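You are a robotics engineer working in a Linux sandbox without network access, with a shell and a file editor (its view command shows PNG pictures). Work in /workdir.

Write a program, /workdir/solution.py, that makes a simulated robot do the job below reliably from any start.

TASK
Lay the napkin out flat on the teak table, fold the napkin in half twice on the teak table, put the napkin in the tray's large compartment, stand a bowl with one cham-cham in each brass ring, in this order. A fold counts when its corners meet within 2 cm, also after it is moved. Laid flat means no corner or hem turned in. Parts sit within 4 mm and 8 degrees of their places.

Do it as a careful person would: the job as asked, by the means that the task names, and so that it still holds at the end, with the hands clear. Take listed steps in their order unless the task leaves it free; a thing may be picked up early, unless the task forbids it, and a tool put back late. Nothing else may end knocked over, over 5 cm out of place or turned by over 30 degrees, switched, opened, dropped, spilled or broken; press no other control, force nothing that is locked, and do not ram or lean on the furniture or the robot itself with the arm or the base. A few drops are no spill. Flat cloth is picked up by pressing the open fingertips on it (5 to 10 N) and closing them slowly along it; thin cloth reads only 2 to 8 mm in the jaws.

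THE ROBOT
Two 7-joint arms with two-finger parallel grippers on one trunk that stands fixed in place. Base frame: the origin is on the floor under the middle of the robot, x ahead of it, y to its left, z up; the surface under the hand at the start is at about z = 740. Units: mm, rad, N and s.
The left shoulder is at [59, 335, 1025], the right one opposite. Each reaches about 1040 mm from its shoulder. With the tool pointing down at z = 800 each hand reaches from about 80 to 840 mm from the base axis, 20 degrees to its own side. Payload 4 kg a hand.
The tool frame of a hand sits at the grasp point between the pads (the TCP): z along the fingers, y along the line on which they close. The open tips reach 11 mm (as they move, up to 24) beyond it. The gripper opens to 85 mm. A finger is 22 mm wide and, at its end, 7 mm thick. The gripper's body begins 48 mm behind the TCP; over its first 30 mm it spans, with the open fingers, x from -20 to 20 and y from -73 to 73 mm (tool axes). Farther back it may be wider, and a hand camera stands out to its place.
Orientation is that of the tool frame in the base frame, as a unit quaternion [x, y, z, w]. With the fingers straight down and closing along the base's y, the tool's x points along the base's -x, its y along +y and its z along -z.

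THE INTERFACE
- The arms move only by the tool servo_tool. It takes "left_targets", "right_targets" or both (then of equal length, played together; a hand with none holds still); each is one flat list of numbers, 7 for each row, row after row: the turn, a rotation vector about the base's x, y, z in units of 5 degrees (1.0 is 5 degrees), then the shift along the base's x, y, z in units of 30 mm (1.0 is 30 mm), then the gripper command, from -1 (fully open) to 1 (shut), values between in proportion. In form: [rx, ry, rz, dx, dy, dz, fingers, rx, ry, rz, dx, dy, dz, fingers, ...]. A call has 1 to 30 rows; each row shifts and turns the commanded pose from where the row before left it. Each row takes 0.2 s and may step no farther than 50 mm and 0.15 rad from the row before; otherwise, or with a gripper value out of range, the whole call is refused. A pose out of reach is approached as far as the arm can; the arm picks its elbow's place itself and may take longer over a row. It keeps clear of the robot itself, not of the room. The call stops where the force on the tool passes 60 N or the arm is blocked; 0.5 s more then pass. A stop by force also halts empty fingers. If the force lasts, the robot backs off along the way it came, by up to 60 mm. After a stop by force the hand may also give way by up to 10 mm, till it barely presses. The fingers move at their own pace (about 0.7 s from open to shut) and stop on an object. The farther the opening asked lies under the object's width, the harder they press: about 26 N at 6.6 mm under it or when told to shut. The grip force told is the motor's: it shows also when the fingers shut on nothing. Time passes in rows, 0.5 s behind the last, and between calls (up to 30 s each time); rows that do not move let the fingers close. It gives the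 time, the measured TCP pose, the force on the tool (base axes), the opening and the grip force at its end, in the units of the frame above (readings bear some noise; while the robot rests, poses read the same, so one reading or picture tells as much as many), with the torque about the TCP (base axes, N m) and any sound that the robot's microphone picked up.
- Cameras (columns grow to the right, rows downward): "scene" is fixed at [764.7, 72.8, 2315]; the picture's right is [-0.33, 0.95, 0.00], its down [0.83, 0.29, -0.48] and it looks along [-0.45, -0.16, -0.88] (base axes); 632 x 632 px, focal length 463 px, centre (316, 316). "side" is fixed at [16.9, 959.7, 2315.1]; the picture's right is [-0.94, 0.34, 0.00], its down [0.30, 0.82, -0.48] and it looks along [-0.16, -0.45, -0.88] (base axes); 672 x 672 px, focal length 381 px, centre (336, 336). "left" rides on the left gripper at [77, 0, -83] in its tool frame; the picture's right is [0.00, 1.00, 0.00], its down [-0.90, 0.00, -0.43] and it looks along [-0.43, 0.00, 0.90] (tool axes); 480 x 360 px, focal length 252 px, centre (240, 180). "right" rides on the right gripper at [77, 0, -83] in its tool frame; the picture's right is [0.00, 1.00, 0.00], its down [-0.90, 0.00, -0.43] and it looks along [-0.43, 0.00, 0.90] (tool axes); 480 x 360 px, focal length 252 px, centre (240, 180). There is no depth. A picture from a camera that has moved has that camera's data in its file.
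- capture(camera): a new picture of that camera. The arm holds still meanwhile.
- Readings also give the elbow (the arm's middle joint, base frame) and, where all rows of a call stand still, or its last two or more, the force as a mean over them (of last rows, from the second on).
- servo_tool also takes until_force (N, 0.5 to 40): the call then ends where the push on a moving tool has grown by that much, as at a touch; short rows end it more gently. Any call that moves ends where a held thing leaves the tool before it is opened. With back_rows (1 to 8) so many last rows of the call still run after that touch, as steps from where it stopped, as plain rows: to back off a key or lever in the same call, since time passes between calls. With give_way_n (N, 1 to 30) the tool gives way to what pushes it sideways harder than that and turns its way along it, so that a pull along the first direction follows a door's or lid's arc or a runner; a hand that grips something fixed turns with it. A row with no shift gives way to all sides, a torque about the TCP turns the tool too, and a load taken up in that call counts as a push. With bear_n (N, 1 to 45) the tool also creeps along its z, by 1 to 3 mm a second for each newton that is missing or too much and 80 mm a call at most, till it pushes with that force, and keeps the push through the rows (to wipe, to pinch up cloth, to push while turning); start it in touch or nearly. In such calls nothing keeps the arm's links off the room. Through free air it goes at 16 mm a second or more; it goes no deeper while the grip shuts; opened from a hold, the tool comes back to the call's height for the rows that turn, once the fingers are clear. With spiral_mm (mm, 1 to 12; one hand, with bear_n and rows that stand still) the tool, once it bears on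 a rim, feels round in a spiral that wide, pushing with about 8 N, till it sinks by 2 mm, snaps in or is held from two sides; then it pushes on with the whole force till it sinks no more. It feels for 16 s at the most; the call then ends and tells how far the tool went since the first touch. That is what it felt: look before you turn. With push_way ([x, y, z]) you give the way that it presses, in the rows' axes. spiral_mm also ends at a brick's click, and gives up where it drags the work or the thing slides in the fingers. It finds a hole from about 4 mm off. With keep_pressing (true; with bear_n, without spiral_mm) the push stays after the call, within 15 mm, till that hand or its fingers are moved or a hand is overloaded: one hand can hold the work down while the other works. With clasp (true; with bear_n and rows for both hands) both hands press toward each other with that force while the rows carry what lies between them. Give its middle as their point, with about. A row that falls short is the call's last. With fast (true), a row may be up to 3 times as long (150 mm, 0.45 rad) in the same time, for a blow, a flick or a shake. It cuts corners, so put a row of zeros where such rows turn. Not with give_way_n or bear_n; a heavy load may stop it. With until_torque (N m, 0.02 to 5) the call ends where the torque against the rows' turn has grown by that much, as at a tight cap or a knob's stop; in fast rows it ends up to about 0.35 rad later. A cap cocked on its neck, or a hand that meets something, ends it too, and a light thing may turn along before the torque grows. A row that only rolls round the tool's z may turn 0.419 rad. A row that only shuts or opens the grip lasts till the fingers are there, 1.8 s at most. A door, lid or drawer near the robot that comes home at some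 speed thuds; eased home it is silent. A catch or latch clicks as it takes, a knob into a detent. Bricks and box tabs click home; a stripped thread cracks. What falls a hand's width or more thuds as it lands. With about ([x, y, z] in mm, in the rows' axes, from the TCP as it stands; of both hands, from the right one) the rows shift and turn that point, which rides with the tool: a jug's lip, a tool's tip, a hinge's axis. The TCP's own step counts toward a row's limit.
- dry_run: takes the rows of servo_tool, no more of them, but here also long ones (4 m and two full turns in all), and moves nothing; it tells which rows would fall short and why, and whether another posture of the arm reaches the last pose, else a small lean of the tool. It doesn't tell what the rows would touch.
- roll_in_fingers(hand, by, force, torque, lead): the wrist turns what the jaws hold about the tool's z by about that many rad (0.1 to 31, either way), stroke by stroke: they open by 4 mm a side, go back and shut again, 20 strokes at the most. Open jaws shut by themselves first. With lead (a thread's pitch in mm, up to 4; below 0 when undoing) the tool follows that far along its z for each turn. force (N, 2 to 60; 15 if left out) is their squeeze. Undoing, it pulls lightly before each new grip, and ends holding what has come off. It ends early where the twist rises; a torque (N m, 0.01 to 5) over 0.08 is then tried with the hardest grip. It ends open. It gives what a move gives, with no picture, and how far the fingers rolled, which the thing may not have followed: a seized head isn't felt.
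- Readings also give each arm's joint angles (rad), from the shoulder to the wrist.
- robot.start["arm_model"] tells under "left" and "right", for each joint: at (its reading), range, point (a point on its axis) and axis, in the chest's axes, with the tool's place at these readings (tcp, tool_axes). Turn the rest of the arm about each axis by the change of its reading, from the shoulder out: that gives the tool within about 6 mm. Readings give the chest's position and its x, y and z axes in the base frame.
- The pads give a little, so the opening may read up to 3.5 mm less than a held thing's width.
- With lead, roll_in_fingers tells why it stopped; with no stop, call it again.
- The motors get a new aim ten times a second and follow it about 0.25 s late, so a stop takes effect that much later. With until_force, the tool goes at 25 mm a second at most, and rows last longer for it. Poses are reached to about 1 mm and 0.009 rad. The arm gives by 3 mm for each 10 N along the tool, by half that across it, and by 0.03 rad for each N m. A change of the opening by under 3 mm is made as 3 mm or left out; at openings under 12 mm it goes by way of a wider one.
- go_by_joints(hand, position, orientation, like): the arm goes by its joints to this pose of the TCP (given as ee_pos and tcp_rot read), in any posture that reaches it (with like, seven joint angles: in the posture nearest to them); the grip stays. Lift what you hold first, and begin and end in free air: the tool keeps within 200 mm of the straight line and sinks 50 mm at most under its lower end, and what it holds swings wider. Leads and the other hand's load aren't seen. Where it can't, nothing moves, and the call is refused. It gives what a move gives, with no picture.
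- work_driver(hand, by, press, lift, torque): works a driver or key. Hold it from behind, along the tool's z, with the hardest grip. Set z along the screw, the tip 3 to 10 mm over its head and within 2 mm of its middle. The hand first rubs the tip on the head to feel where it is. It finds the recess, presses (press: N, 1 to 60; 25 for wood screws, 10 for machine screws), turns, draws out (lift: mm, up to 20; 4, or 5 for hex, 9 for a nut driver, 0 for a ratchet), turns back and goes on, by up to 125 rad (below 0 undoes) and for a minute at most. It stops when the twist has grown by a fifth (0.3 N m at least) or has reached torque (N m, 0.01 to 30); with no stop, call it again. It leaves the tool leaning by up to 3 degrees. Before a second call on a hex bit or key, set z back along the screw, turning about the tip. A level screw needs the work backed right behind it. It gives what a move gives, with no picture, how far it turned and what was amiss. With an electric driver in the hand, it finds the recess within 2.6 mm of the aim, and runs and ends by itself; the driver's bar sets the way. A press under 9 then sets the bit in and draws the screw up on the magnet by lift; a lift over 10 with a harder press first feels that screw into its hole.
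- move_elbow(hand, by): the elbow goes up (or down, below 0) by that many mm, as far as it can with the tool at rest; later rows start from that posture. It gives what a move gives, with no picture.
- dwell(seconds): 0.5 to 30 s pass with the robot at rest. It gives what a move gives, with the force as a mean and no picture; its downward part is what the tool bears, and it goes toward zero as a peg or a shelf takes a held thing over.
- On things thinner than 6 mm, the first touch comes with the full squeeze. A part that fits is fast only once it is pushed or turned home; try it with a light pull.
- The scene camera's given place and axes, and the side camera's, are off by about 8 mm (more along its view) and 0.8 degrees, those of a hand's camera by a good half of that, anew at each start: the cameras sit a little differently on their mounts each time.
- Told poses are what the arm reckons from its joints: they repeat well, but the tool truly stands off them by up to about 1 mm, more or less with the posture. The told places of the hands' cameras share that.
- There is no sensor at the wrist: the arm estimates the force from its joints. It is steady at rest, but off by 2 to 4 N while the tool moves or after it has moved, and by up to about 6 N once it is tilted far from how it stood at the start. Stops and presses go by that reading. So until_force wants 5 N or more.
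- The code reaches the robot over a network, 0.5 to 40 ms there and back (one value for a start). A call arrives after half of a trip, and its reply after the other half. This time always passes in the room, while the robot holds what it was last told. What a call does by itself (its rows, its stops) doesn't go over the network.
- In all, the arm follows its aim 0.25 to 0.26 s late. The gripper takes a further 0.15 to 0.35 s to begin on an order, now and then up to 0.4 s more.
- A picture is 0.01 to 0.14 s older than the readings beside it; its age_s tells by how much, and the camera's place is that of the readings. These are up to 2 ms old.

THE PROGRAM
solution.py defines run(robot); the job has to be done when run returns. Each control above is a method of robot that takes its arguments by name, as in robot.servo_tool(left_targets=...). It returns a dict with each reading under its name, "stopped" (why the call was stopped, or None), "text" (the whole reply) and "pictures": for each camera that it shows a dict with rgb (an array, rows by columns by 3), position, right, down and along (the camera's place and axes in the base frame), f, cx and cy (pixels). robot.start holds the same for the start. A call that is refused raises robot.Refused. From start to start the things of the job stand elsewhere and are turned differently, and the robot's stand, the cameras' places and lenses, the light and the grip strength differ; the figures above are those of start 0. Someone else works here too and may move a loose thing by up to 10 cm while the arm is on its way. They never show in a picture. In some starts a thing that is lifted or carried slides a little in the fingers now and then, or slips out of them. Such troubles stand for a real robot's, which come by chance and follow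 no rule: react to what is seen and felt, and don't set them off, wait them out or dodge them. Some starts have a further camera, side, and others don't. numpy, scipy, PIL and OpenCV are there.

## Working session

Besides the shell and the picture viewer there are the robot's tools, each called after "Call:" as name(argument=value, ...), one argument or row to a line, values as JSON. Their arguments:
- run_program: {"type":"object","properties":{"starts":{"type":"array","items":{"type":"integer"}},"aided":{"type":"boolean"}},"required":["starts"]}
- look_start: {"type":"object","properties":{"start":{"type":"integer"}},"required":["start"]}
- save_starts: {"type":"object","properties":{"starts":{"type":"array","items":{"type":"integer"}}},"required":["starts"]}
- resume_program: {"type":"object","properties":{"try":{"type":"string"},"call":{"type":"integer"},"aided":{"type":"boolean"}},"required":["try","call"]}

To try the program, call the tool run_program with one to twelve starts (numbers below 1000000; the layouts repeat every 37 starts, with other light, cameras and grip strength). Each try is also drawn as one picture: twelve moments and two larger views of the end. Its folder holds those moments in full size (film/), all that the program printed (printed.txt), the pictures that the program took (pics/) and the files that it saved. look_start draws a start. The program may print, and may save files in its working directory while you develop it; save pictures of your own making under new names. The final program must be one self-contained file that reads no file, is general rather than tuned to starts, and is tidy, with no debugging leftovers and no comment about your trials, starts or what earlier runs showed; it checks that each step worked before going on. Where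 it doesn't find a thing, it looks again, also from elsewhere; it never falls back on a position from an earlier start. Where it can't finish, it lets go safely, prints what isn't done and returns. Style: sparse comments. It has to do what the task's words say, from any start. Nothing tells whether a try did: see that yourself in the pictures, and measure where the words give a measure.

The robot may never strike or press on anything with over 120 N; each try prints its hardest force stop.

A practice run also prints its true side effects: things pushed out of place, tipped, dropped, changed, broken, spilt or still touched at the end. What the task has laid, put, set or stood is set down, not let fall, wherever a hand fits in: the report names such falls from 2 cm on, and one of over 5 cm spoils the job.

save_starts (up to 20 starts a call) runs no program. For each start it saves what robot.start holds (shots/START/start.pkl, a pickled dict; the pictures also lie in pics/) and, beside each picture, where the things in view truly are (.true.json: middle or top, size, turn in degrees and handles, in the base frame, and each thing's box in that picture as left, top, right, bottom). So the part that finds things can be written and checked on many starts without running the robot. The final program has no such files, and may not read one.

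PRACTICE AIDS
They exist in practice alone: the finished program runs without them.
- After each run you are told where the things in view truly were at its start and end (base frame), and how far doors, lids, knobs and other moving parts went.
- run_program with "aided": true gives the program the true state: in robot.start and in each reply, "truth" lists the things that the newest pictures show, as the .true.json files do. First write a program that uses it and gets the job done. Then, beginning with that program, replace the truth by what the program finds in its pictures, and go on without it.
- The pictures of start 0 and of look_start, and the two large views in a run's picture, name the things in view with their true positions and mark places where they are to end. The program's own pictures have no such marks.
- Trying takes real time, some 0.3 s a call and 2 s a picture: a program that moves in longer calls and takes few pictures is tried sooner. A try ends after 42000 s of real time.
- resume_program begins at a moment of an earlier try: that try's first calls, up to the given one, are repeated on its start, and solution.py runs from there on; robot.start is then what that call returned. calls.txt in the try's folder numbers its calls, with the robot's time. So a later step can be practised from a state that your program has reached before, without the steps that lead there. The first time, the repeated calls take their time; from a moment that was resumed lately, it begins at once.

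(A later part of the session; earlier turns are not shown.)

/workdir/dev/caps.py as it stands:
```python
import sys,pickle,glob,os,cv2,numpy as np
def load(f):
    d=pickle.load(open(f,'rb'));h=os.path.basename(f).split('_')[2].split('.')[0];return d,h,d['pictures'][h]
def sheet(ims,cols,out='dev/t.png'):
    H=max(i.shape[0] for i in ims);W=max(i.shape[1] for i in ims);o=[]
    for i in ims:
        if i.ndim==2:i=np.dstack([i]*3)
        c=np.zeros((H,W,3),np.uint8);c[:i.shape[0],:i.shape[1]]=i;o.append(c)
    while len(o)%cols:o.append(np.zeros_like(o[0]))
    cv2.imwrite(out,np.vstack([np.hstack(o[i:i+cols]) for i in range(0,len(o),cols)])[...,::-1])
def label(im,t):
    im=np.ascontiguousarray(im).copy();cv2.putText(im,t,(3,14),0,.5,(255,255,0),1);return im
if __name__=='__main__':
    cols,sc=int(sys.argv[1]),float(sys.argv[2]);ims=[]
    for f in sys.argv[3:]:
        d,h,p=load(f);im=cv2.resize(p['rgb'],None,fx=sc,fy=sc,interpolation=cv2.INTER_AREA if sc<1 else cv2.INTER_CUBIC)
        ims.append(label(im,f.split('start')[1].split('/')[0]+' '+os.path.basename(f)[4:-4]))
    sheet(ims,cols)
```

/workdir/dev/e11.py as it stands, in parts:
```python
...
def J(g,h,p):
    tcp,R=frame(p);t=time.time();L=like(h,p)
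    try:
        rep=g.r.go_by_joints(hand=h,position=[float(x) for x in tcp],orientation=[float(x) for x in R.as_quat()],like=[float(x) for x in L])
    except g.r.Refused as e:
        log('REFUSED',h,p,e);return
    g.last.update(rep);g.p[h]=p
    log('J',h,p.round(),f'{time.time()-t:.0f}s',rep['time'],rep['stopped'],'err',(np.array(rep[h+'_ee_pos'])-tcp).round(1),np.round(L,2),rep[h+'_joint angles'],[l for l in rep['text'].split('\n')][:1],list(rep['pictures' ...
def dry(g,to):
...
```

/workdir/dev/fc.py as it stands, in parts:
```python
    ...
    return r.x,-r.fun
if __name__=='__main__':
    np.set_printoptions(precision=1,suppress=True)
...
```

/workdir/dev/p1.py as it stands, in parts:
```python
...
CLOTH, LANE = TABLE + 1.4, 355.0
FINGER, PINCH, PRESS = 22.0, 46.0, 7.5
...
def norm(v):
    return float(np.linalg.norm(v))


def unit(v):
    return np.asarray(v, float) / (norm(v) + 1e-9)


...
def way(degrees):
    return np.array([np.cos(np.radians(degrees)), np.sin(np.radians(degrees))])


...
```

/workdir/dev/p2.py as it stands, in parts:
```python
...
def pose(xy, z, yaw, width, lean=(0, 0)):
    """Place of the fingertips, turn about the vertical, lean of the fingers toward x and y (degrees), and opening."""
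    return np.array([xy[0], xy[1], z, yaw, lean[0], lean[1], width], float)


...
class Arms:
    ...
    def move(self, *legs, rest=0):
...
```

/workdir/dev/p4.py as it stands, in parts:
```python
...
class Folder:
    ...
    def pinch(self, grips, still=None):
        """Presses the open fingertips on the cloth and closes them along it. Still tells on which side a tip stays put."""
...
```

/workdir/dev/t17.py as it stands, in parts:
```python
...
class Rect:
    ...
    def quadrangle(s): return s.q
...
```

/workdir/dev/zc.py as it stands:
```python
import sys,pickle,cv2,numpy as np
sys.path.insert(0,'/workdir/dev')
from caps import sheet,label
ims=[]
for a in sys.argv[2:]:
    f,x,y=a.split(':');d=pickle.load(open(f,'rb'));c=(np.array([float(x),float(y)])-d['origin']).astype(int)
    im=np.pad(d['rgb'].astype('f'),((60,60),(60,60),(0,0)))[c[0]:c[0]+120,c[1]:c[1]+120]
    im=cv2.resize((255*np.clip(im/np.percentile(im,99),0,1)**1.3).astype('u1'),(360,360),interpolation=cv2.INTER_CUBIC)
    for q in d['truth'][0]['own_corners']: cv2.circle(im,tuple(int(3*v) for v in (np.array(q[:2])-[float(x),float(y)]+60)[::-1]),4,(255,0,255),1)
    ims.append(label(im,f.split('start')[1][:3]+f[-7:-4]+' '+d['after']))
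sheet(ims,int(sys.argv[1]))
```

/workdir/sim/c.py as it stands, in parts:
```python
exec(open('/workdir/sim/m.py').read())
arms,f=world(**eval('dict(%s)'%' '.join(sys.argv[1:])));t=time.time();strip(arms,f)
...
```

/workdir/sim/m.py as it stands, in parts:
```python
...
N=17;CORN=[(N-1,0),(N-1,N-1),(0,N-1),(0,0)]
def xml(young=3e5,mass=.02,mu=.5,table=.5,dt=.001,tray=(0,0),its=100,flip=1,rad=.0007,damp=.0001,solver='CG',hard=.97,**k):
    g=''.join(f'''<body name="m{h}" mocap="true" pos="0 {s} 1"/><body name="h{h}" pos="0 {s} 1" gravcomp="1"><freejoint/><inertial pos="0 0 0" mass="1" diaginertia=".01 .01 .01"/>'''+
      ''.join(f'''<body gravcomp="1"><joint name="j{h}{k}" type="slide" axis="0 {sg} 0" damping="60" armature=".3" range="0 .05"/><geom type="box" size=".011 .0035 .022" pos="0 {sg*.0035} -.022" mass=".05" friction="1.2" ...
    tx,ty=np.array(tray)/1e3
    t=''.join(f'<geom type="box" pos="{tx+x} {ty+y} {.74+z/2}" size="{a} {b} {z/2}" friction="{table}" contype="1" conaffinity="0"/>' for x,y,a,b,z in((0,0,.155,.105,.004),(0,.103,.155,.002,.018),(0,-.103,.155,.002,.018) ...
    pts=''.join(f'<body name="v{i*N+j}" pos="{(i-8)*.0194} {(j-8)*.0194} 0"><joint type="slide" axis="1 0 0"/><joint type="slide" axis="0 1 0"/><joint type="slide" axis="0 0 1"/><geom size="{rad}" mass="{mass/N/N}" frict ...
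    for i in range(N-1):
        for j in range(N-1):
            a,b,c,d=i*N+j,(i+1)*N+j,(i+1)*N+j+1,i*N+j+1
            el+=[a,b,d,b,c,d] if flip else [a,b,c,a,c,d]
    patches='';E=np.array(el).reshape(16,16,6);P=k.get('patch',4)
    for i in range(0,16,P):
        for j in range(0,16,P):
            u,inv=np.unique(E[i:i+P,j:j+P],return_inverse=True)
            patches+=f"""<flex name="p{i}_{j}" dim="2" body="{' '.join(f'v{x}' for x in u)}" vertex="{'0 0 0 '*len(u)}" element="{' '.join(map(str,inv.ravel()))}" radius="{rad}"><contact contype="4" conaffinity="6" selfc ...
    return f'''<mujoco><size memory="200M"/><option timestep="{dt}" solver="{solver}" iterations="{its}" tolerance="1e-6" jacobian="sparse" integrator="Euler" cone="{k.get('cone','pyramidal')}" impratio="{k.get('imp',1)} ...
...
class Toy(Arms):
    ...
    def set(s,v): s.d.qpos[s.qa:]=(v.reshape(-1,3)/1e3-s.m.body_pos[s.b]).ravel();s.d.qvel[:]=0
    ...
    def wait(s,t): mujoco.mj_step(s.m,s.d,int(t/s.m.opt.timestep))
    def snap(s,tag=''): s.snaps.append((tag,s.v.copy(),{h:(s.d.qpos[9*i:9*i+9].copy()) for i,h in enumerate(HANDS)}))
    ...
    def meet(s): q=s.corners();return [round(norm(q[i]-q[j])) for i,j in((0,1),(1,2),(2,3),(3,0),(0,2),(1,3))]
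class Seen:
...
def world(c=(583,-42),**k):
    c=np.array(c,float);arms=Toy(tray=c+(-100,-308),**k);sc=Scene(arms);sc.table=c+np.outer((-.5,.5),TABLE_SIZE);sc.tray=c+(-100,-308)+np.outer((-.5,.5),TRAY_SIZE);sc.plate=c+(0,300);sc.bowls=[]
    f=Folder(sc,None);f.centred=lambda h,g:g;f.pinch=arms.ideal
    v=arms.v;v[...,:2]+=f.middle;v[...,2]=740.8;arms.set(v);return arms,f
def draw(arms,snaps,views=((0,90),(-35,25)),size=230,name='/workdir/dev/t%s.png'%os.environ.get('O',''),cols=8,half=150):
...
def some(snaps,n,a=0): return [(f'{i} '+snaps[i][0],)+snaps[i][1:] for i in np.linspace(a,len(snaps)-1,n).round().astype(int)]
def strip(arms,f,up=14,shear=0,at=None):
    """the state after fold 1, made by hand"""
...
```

View /workdir/dev/t.png

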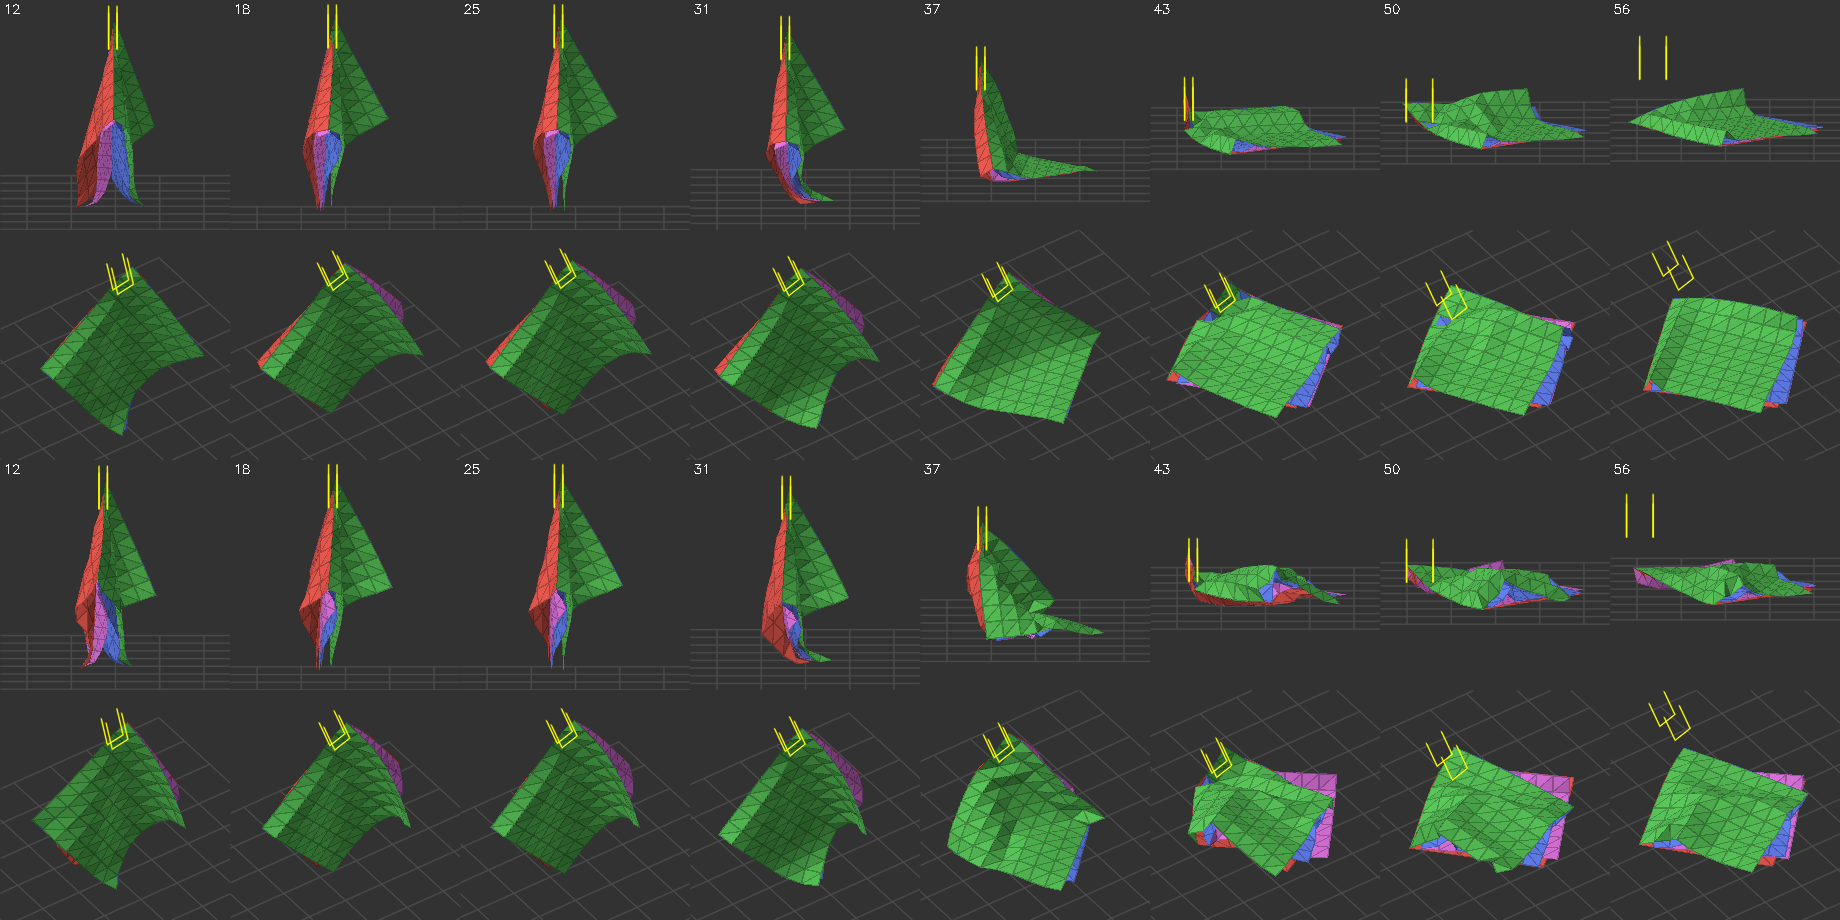

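```bash
cd /workdir
sed -i 's/def xml(young=3e5,mass=.02,mu=.5/def xml(young=1.3e5,mass=.02,mu=.8/' sim/m.py
cat > sim/e.py <<'E'
# e.py 'func(args)' ... : runs each in the toy (2 at a time); W= world args; draws V snapshots of each
exec(open('/workdir/sim/m.py').read());exec(open('/workdir/sim/w.py').read())
import multiprocessing as mp
def job(e):
    global arms,f
    e,_,w=e.partition('|');k=eval(f'dict({w})');t=time.time();arms,f=world(**k);exec(e,globals());arms.wait(.2);arms.snap()
    print(e,w,'->',max(arms.meet()),arms.meet(),'top',int(arms.v[...,2].max()),f'{time.time()-t:.0f}s',flush=True)
    return e+' '+w,arms.snaps
if __name__=='__main__':
    with mp.Pool(2,maxtasksperchild=1) as P: R=P.map(job,sys.argv[1:],1)
    pickle.dump(R,open('/workdir/sim/last%s.pkl'%os.environ.get('O',''),'wb'))
    arms,f=world();draw(arms,[(e[e.find('(')+1:][:34],)+s[-1][1:] for e,s in R],views=((180,90),),half=135,cols=min(8,len(R)))
E
cat > sim/v.py <<'E'
# v.py idx,idx n from az,el ... : film of the last experiments
exec(open('/workdir/sim/m.py').read());R=pickle.load(open('/workdir/sim/last%s.pkl'%os.environ.get('I',''),'rb'));arms,f=world();out=[]
for i in sys.argv[1].split(','): s=R[int(i)][1];out+=some(s,int(sys.argv[2]),int(sys.argv[3]))
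draw(arms,out,views=[eval(a) for a in sys.argv[4:]],half=float(os.environ.get('H',130)),cols=8)
E
cat > sim/w.py <<'E'
def one(pitch=42,roll=0,turn=0,unpitch=0,inset=24,hanging=None,brush=80,shear=6,ahead=-90,stay=0,lean=22,low=13):
    strip(arms,f,shear=shear);nr,fr,fl,nl=Seen(arms).quadrangle();o=way(0);h='right';Y=150
    v=arms.v;v[...,1]+=Y;arms.set(v);spot=arms.v[8,8,:2]+inset*o
    g=pose(spot,CLOTH+4,-180,PINCH,lean*o);f.pinch({h:g});n=way(ahead)
    H=hanging or 150+40*min(1,pitch/35);a=way(ahead+turn)
    def at(xy,z,r=0,up=0,w=0): return {h:pose(xy,CLOTH+z+4,-180,w,(lean-pitch+up*unpitch)*o-r*roll*n)}
    xy=spot+60*o;arms.move(dict(at(xy,H+28),step=20),{'rows':4});end=xy+(.85*H+15+brush)*a
    curve=((0.85,H-20,0),(0.62,.72*H,.3),(0.42,.54*H,.55),(0.26,.33*H,.8),(0.15,.15*H,1))
    arms.move(at(xy,H+14),*(dict(at(end-(l*H+15)*a,z,r,r),step=22) for l,z,r in curve),dict(at(end-15*a,low,1,1),step=14),dict(at(end,low,1,1),step=9));arms.snap('laid')
    arms.move(dict(at(end+12*a,low,1,1,24),rows=2),{},dict(at(end+43*a,low+1,1,1,24),step=12),at(end+43*a,60,1,1,24))
E
timeout 575 python3 sim/e.py 'one()' 'one(roll=60)' 'one(pitch=28)' 'one(pitch=28,roll=60)' 'one(pitch=15)' 'one(pitch=55)' 'one(ahead=90)' 'one(pitch=28,unpitch=28)' 'one(pitch=28,turn=-30)' 'one(pitch=28,turn=30)'
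```

```text
one()  -> 19 [10, 5, 15, 10, 6, 19] top 763 70s
one(roll=60)  -> 21 [12, 18, 4, 10, 7, 21] top 772 71s
one(pitch=28)  -> 10 [8, 3, 8, 7, 7, 10] top 763 74s
one(pitch=28,roll=60)  -> 23 [4, 16, 8, 20, 13, 23] top 774 73s
one(pitch=55)  -> 44 [39, 39, 9, 5, 9, 44] top 803 73s
one(pitch=15)  -> 10 [4, 8, 2, 10, 10, 9] top 770 75s
one(pitch=28,unpitch=28)  -> 33 [14, 14, 9, 33, 26, 23] top 802 66s
one(ahead=90)  -> 46 [44, 3, 12, 35, 46, 10] top 763 74s
one(pitch=28,turn=-30)  -> 39 [23, 9, 9, 39, 31, 17] top 777 80s
one(pitch=28,turn=30)  -> 132 [95, 102, 52, 37, 42, 132] top 850 75s
```

View /workdir/dev/t.png

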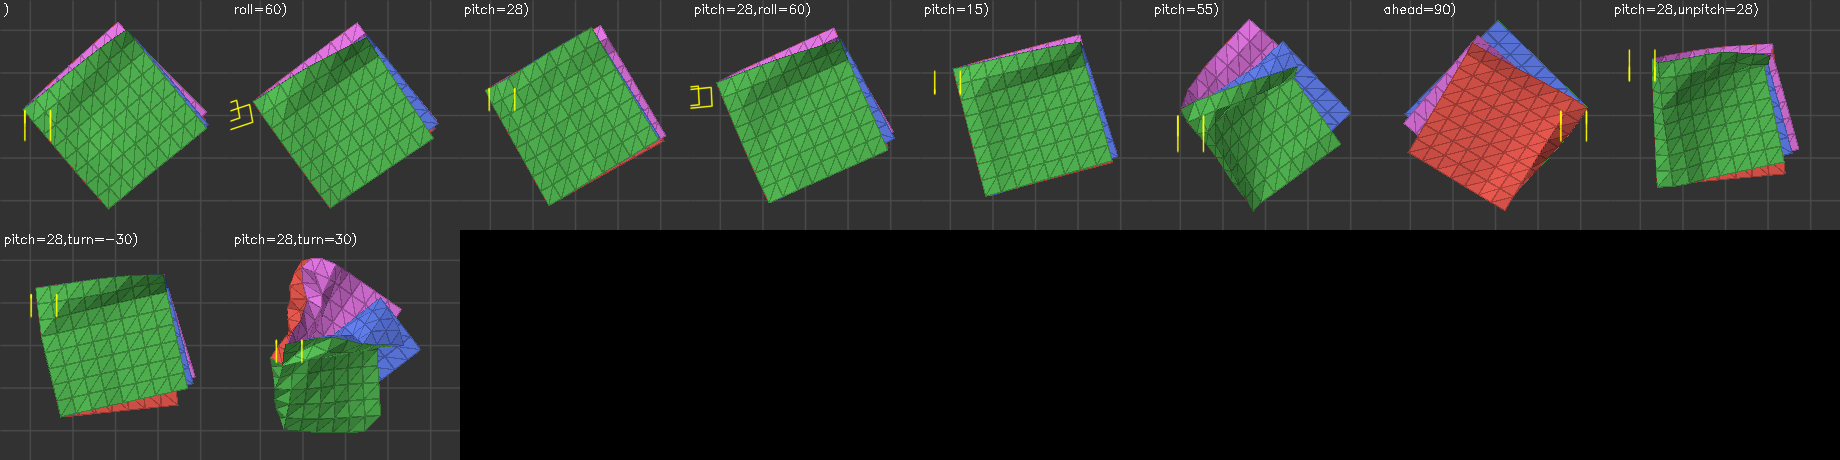

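```bash
cd /workdir; python3 - <<'E' > sim/jobs1
for y in('1.3e5','7e4','2.5e5'):
    for fl in(1,0):
        for p in(12,20,27,34): print(f'one(pitch={p})|young={y},flip={fl}')
E
(O=s1 xargs -d '\n' python3 sim/e.py < sim/jobs1 > sim/out1 2>&1 &) ; for s in 556 561 557 580 567; do echo $s; grep -E 'RESULT|> spread|= TRUE \[\[' runs/058_start$s/log.txt | sed -e 's/{.*}//' -e 's/meet.*//' -e 's/, /,/g' | tr '\n' ' ' | sed 's/> spread/\n>/g' | tail -n +2 | cut -c1-190; echo; done; python3 dev/cl.py 7 270 runs/058_start556 runs/058_start561 runs/058_start557 runs/058_start580
```

```text
556
>  0  RESULT hang [[35,-112,-261],[18,142,-224],[-2,111,-3],[-13,-107,-15]] [2.4,2.4] = TRUE [[742,-148,741],[693,139,741],[437,155,746],[427,-154,741]] 0.91 761.0  
>  0  RESULT hang [[47,-136,-266],[26,112,-235],[-20,114,-5],[-14,-113,-16]] [2.8,2.4] = TRUE [[743,-166,741],[727,139,741],[432,154,741],[426,-160,741]] 0.99 751.0  
>  90  RESULT hang [[29,-154,-266],[-1,124,-242],[-16,122,-15],[-14,-113,-15]] [2.0,2.4] = TRUE [[743,152,741],[445,142,741],[431,-155,741],[732,-131,741]] 0.97 757.0  
>  -90  RESULT hang [[11,168,-232],[2,102,-21],[-28,-103,-27],[27,-112,-272]] [2.4,2.4] = TRUE [[748,-147,741],[723,136,741],[432,160,741],[436,-152,741]] 0.97 759.0  

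561
>  0  RESULT hang [[47,-150,-257],[6,130,-258],[-13,120,-13],[-13,-122,-15]] [2.4,2.4] = TRUE [[689,-322,741],[672,-30,741],[377,0,741],[373,-314,741]] 0.98 748.0  
>  0  RESULT hang [[40,-166,-256],[10,118,-247],[-12,120,-15],[-12,-120,-14]] [2.4,2.1] = TRUE [[690,-326,741],[675,-32,741],[380,-1,741],[373,-315,741]] 0.99 746.0  
>  90  RESULT hang [[29,-162,-264],[7,126,-243],[-13,124,-12],[-13,-120,-15]] [2.1,2.4] = TRUE [[701,5,741],[405,-7,741],[380,-300,741],[689,-308,741]] 0.98 748.0  
>  -90  RESULT hang [[5,170,-233],[4,106,-18],[-16,-110,-10],[35,-124,-262]] [2.1,2.1] = TRUE [[669,-247,741],[662,5,741],[370,13,741],[387,-301,741]] 0.97 763.0  
>  0  RESULT hang [[5,-156,-263],[8,128,-246],[-13,122,-12],[-12,-118,-14]] [2.1,2.4] = TRUE [[693,-312,741],[674,-18,741],[375,4,742],[375,-311,742]] 0.98 748.0  

557
>  0  RESULT hang [[34,-142,-260],[-11,128,-250],[-18,100,-7],[-11,-106,-16]] [2.7,2.1] = TRUE [[647,-305,741],[600,2,743],[334,-14,741],[331,-299,741]] 0.87 767.0  
>  -90  RESULT hang [[42,-130,-263],[15,150,-242],[-26,95,-4],[-13,-102,-16]] [3.1,2.3] = TRUE [[348,-320,741],[645,-257,742],[583,4,741],[349,-4,741]] 0.83 765.0  
>  0  RESULT hang [[-15,-120,-13],[28,-136,-260],[-16,150,-246],[-17,123,-13]] [2.3,2.3] = TRUE [[332,-319,741],[647,-306,743],[639,3,741],[331,-4,741]] 0.98 752.0  
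>  0  RESULT hang [[-12,-125,-12],[33,-139,-259],[-11,158,-247],[-17,123,-13]] [2.1,2.1] = TRUE [[333,-314,741],[648,-304,743],[640,5,741],[333,-1,741]] 0.97 755.0  
>  -90  RESULT hang [[-13,-119,-16],[31,-143,-263],[-7,156,-254],[-17,122,-13]] [2.7,2.3] = TRUE [[325,-1,741],[325,-313,743],[635,-314,741],[634,-3,741]] 0.98 749.0  = TRUE [[503,3,741],[51

580
>  0  RESULT hang [[70,-97,-232],[30,108,-261],[-11,122,-16],[-8,-129,-3]] [1.9,2.4] = TRUE [[573,-135,743],[603,49,742],[295,95,741],[296,-208,744]] 0.79 756.0  
>  0  RESULT hang [[56,-112,-228],[33,109,-260],[-17,119,-10],[-12,-126,-9]] [1.9,1.9] = TRUE [[579,-147,742],[604,55,741],[294,96,741],[299,-208,745]] 0.8 759.0  
>  90  RESULT hang [[65,-84,-207],[37,88,-260],[-14,113,-13],[-16,-119,-10]] [1.9,2.4] = TRUE [[542,63,741],[358,96,741],[305,-211,741],[611,-216,745]] 0.78 762.0  
>  0  RESULT hang [[43,147,-260],[-11,109,-17],[-27,-134,1],[48,-132,-257]] [1.9,1.9] = TRUE [[618,88,741],[304,99,741],[292,-215,741],[604,-218,744]] 0.96 753.0  = TRUE [[490,96,741],[487,9

567
>  -90  RESULT hang [[50,-124,-249],[-8,134,-239],[-10,112,2],[-8,-108,-13]] [3.5,2.0] = TRUE [[342,-277,741],[633,-229,741],[643,31,741],[345,30,741]] 0.86 766.0  
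>  0  RESULT hang [[-16,-116,-11],[16,-106,-248],[35,176,-240],[-15,108,-17]] [2.3,2.0] = TRUE [[335,-271,741],[639,-239,741],[644,53,741],[335,41,741]] 0.97 752.0  
>  0  RESULT hang [[-16,-122,-14],[16,-116,-256],[-21,172,-234],[-17,120,-15]] [2.0,2.0] = TRUE [[337,-273,741],[650,-251,741],[640,56,741],[332,41,741]] 0.97 747.0  = TRUE [[507,-283,741],[
```

View /workdir/dev/t.png

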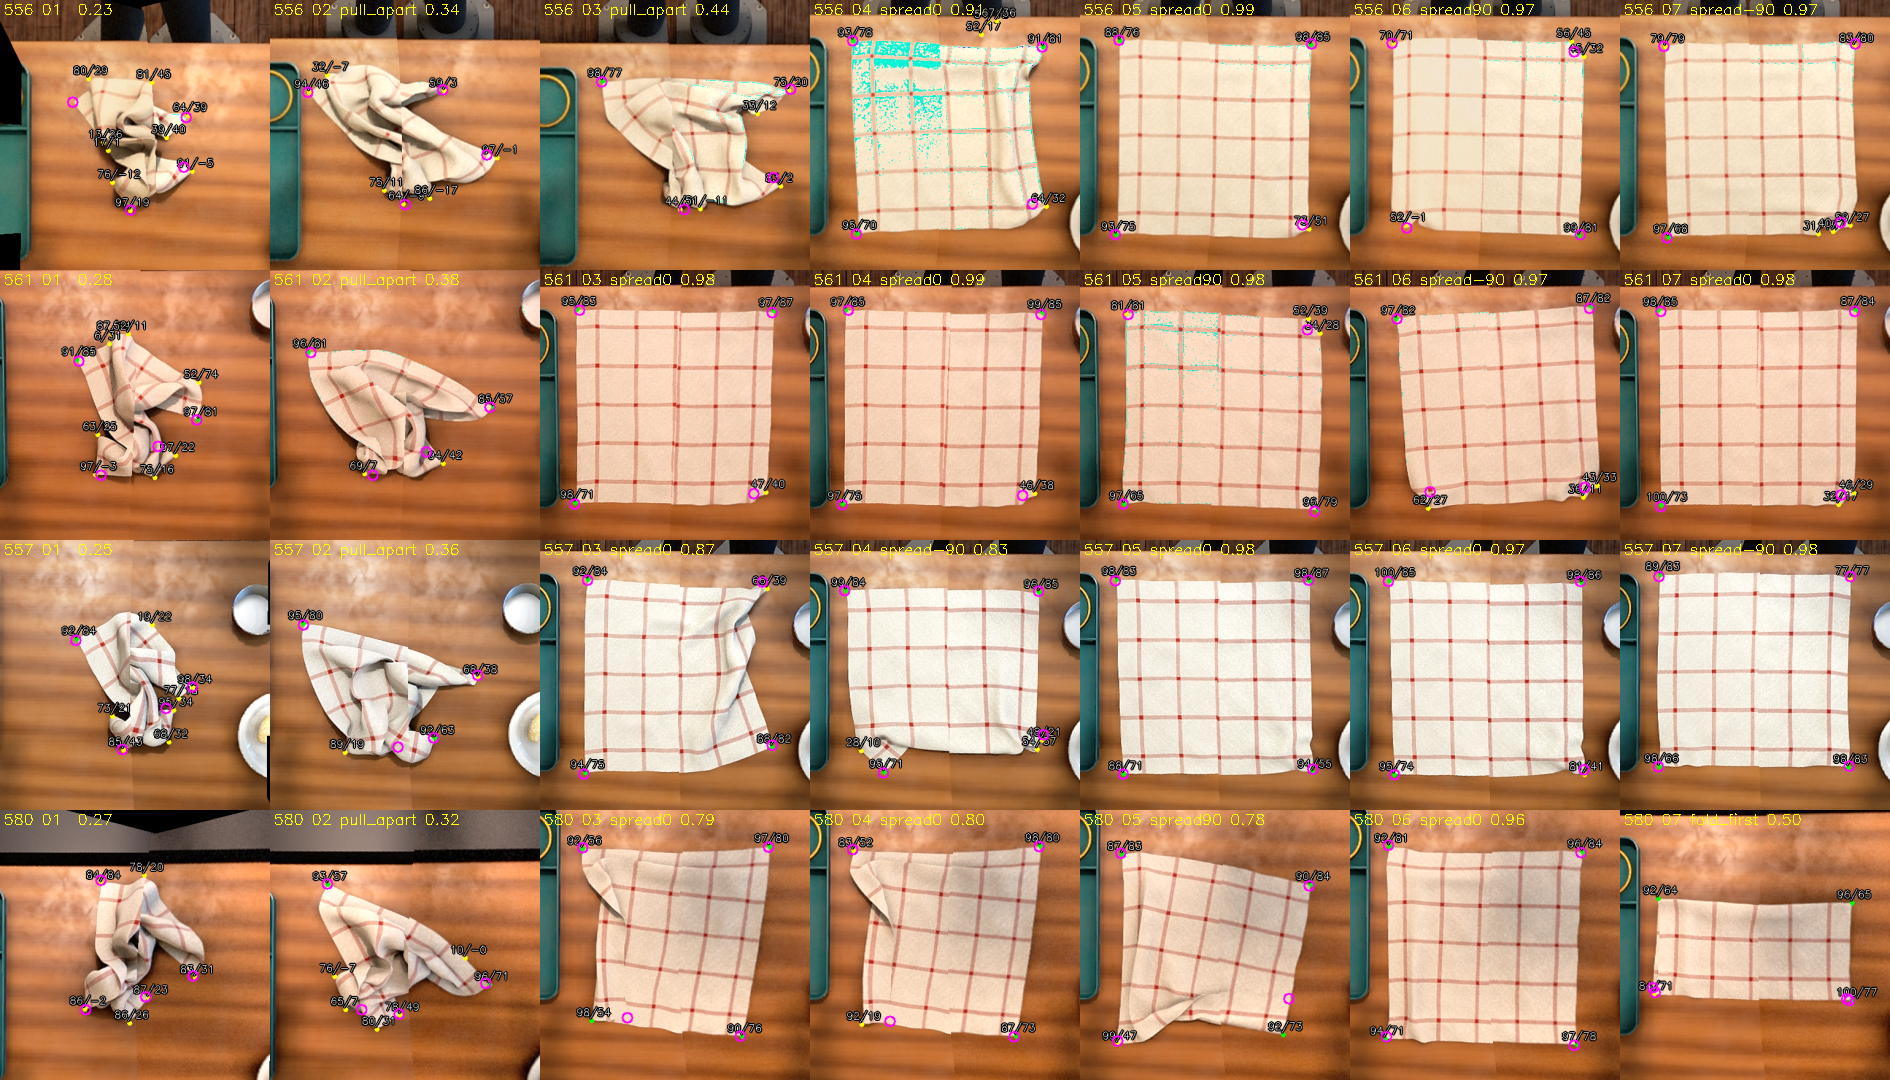

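```bash
cd /workdir; cat > sim/l.py <<'E'
exec(open('/workdir/sim/m.py').read())
for patch in (16,):
  for ang in (170,175,178,180,182):
    arms,f=world(patch=patch);v=arms.v;v[...,2]=900
    m=(v[15,16]+v[16,15])/2;d=v[16,16]-m;v[16,16]=m+d*np.cos(np.radians(ang))-np.array([0,0,norm(d)*np.sin(np.radians(ang))]);arms.set(v);arms.m.opt.gravity[:]=0
    o=[]
    for k in range(5):
        arms.wait(.15);v=arms.v;m=(v[15,16]+v[16,15])/2;a,b=unit(v[16,16]-m),unit(m-v[15,15]);o.append(round(np.degrees(np.arccos(a@b))))
    print(ang,o,arms.d.ncon)
E
python3 sim/l.py; cat sim/out1; python3 dev/zc.py 6 runs/058_start561/cloth_03.pkl:680:-20 runs/058_start561/cloth_04.pkl:680:-20 runs/058_start561/cloth_05.pkl:400:-5 runs/058_start561/cloth_06.pkl:670:0 runs/058_start561/cloth_07.pkl:680:-10 runs/058_start561/cloth_02.pkl:600:-100 runs/058_start556/cloth_04.pkl:700:140 runs/058_start556/cloth_05.pkl:730:140 runs/058_start556/cloth_06.pkl:445:140  runs/058_start556/cloth_07.pkl:725:140 runs/058_start557/cloth_05.pkl:640:-300 runs/058_start557/cloth_06.pkl:635:0
```

```text
170 [27, 0, 0, 0, 0] 0
175 [45, 3, 1, 0, 0] 0
178 [43, 3, 1, 0, 0] 0
180 [24, 1, 0, 0, 0] 0
182 [42, 2, 1, 0, 0] 0
```

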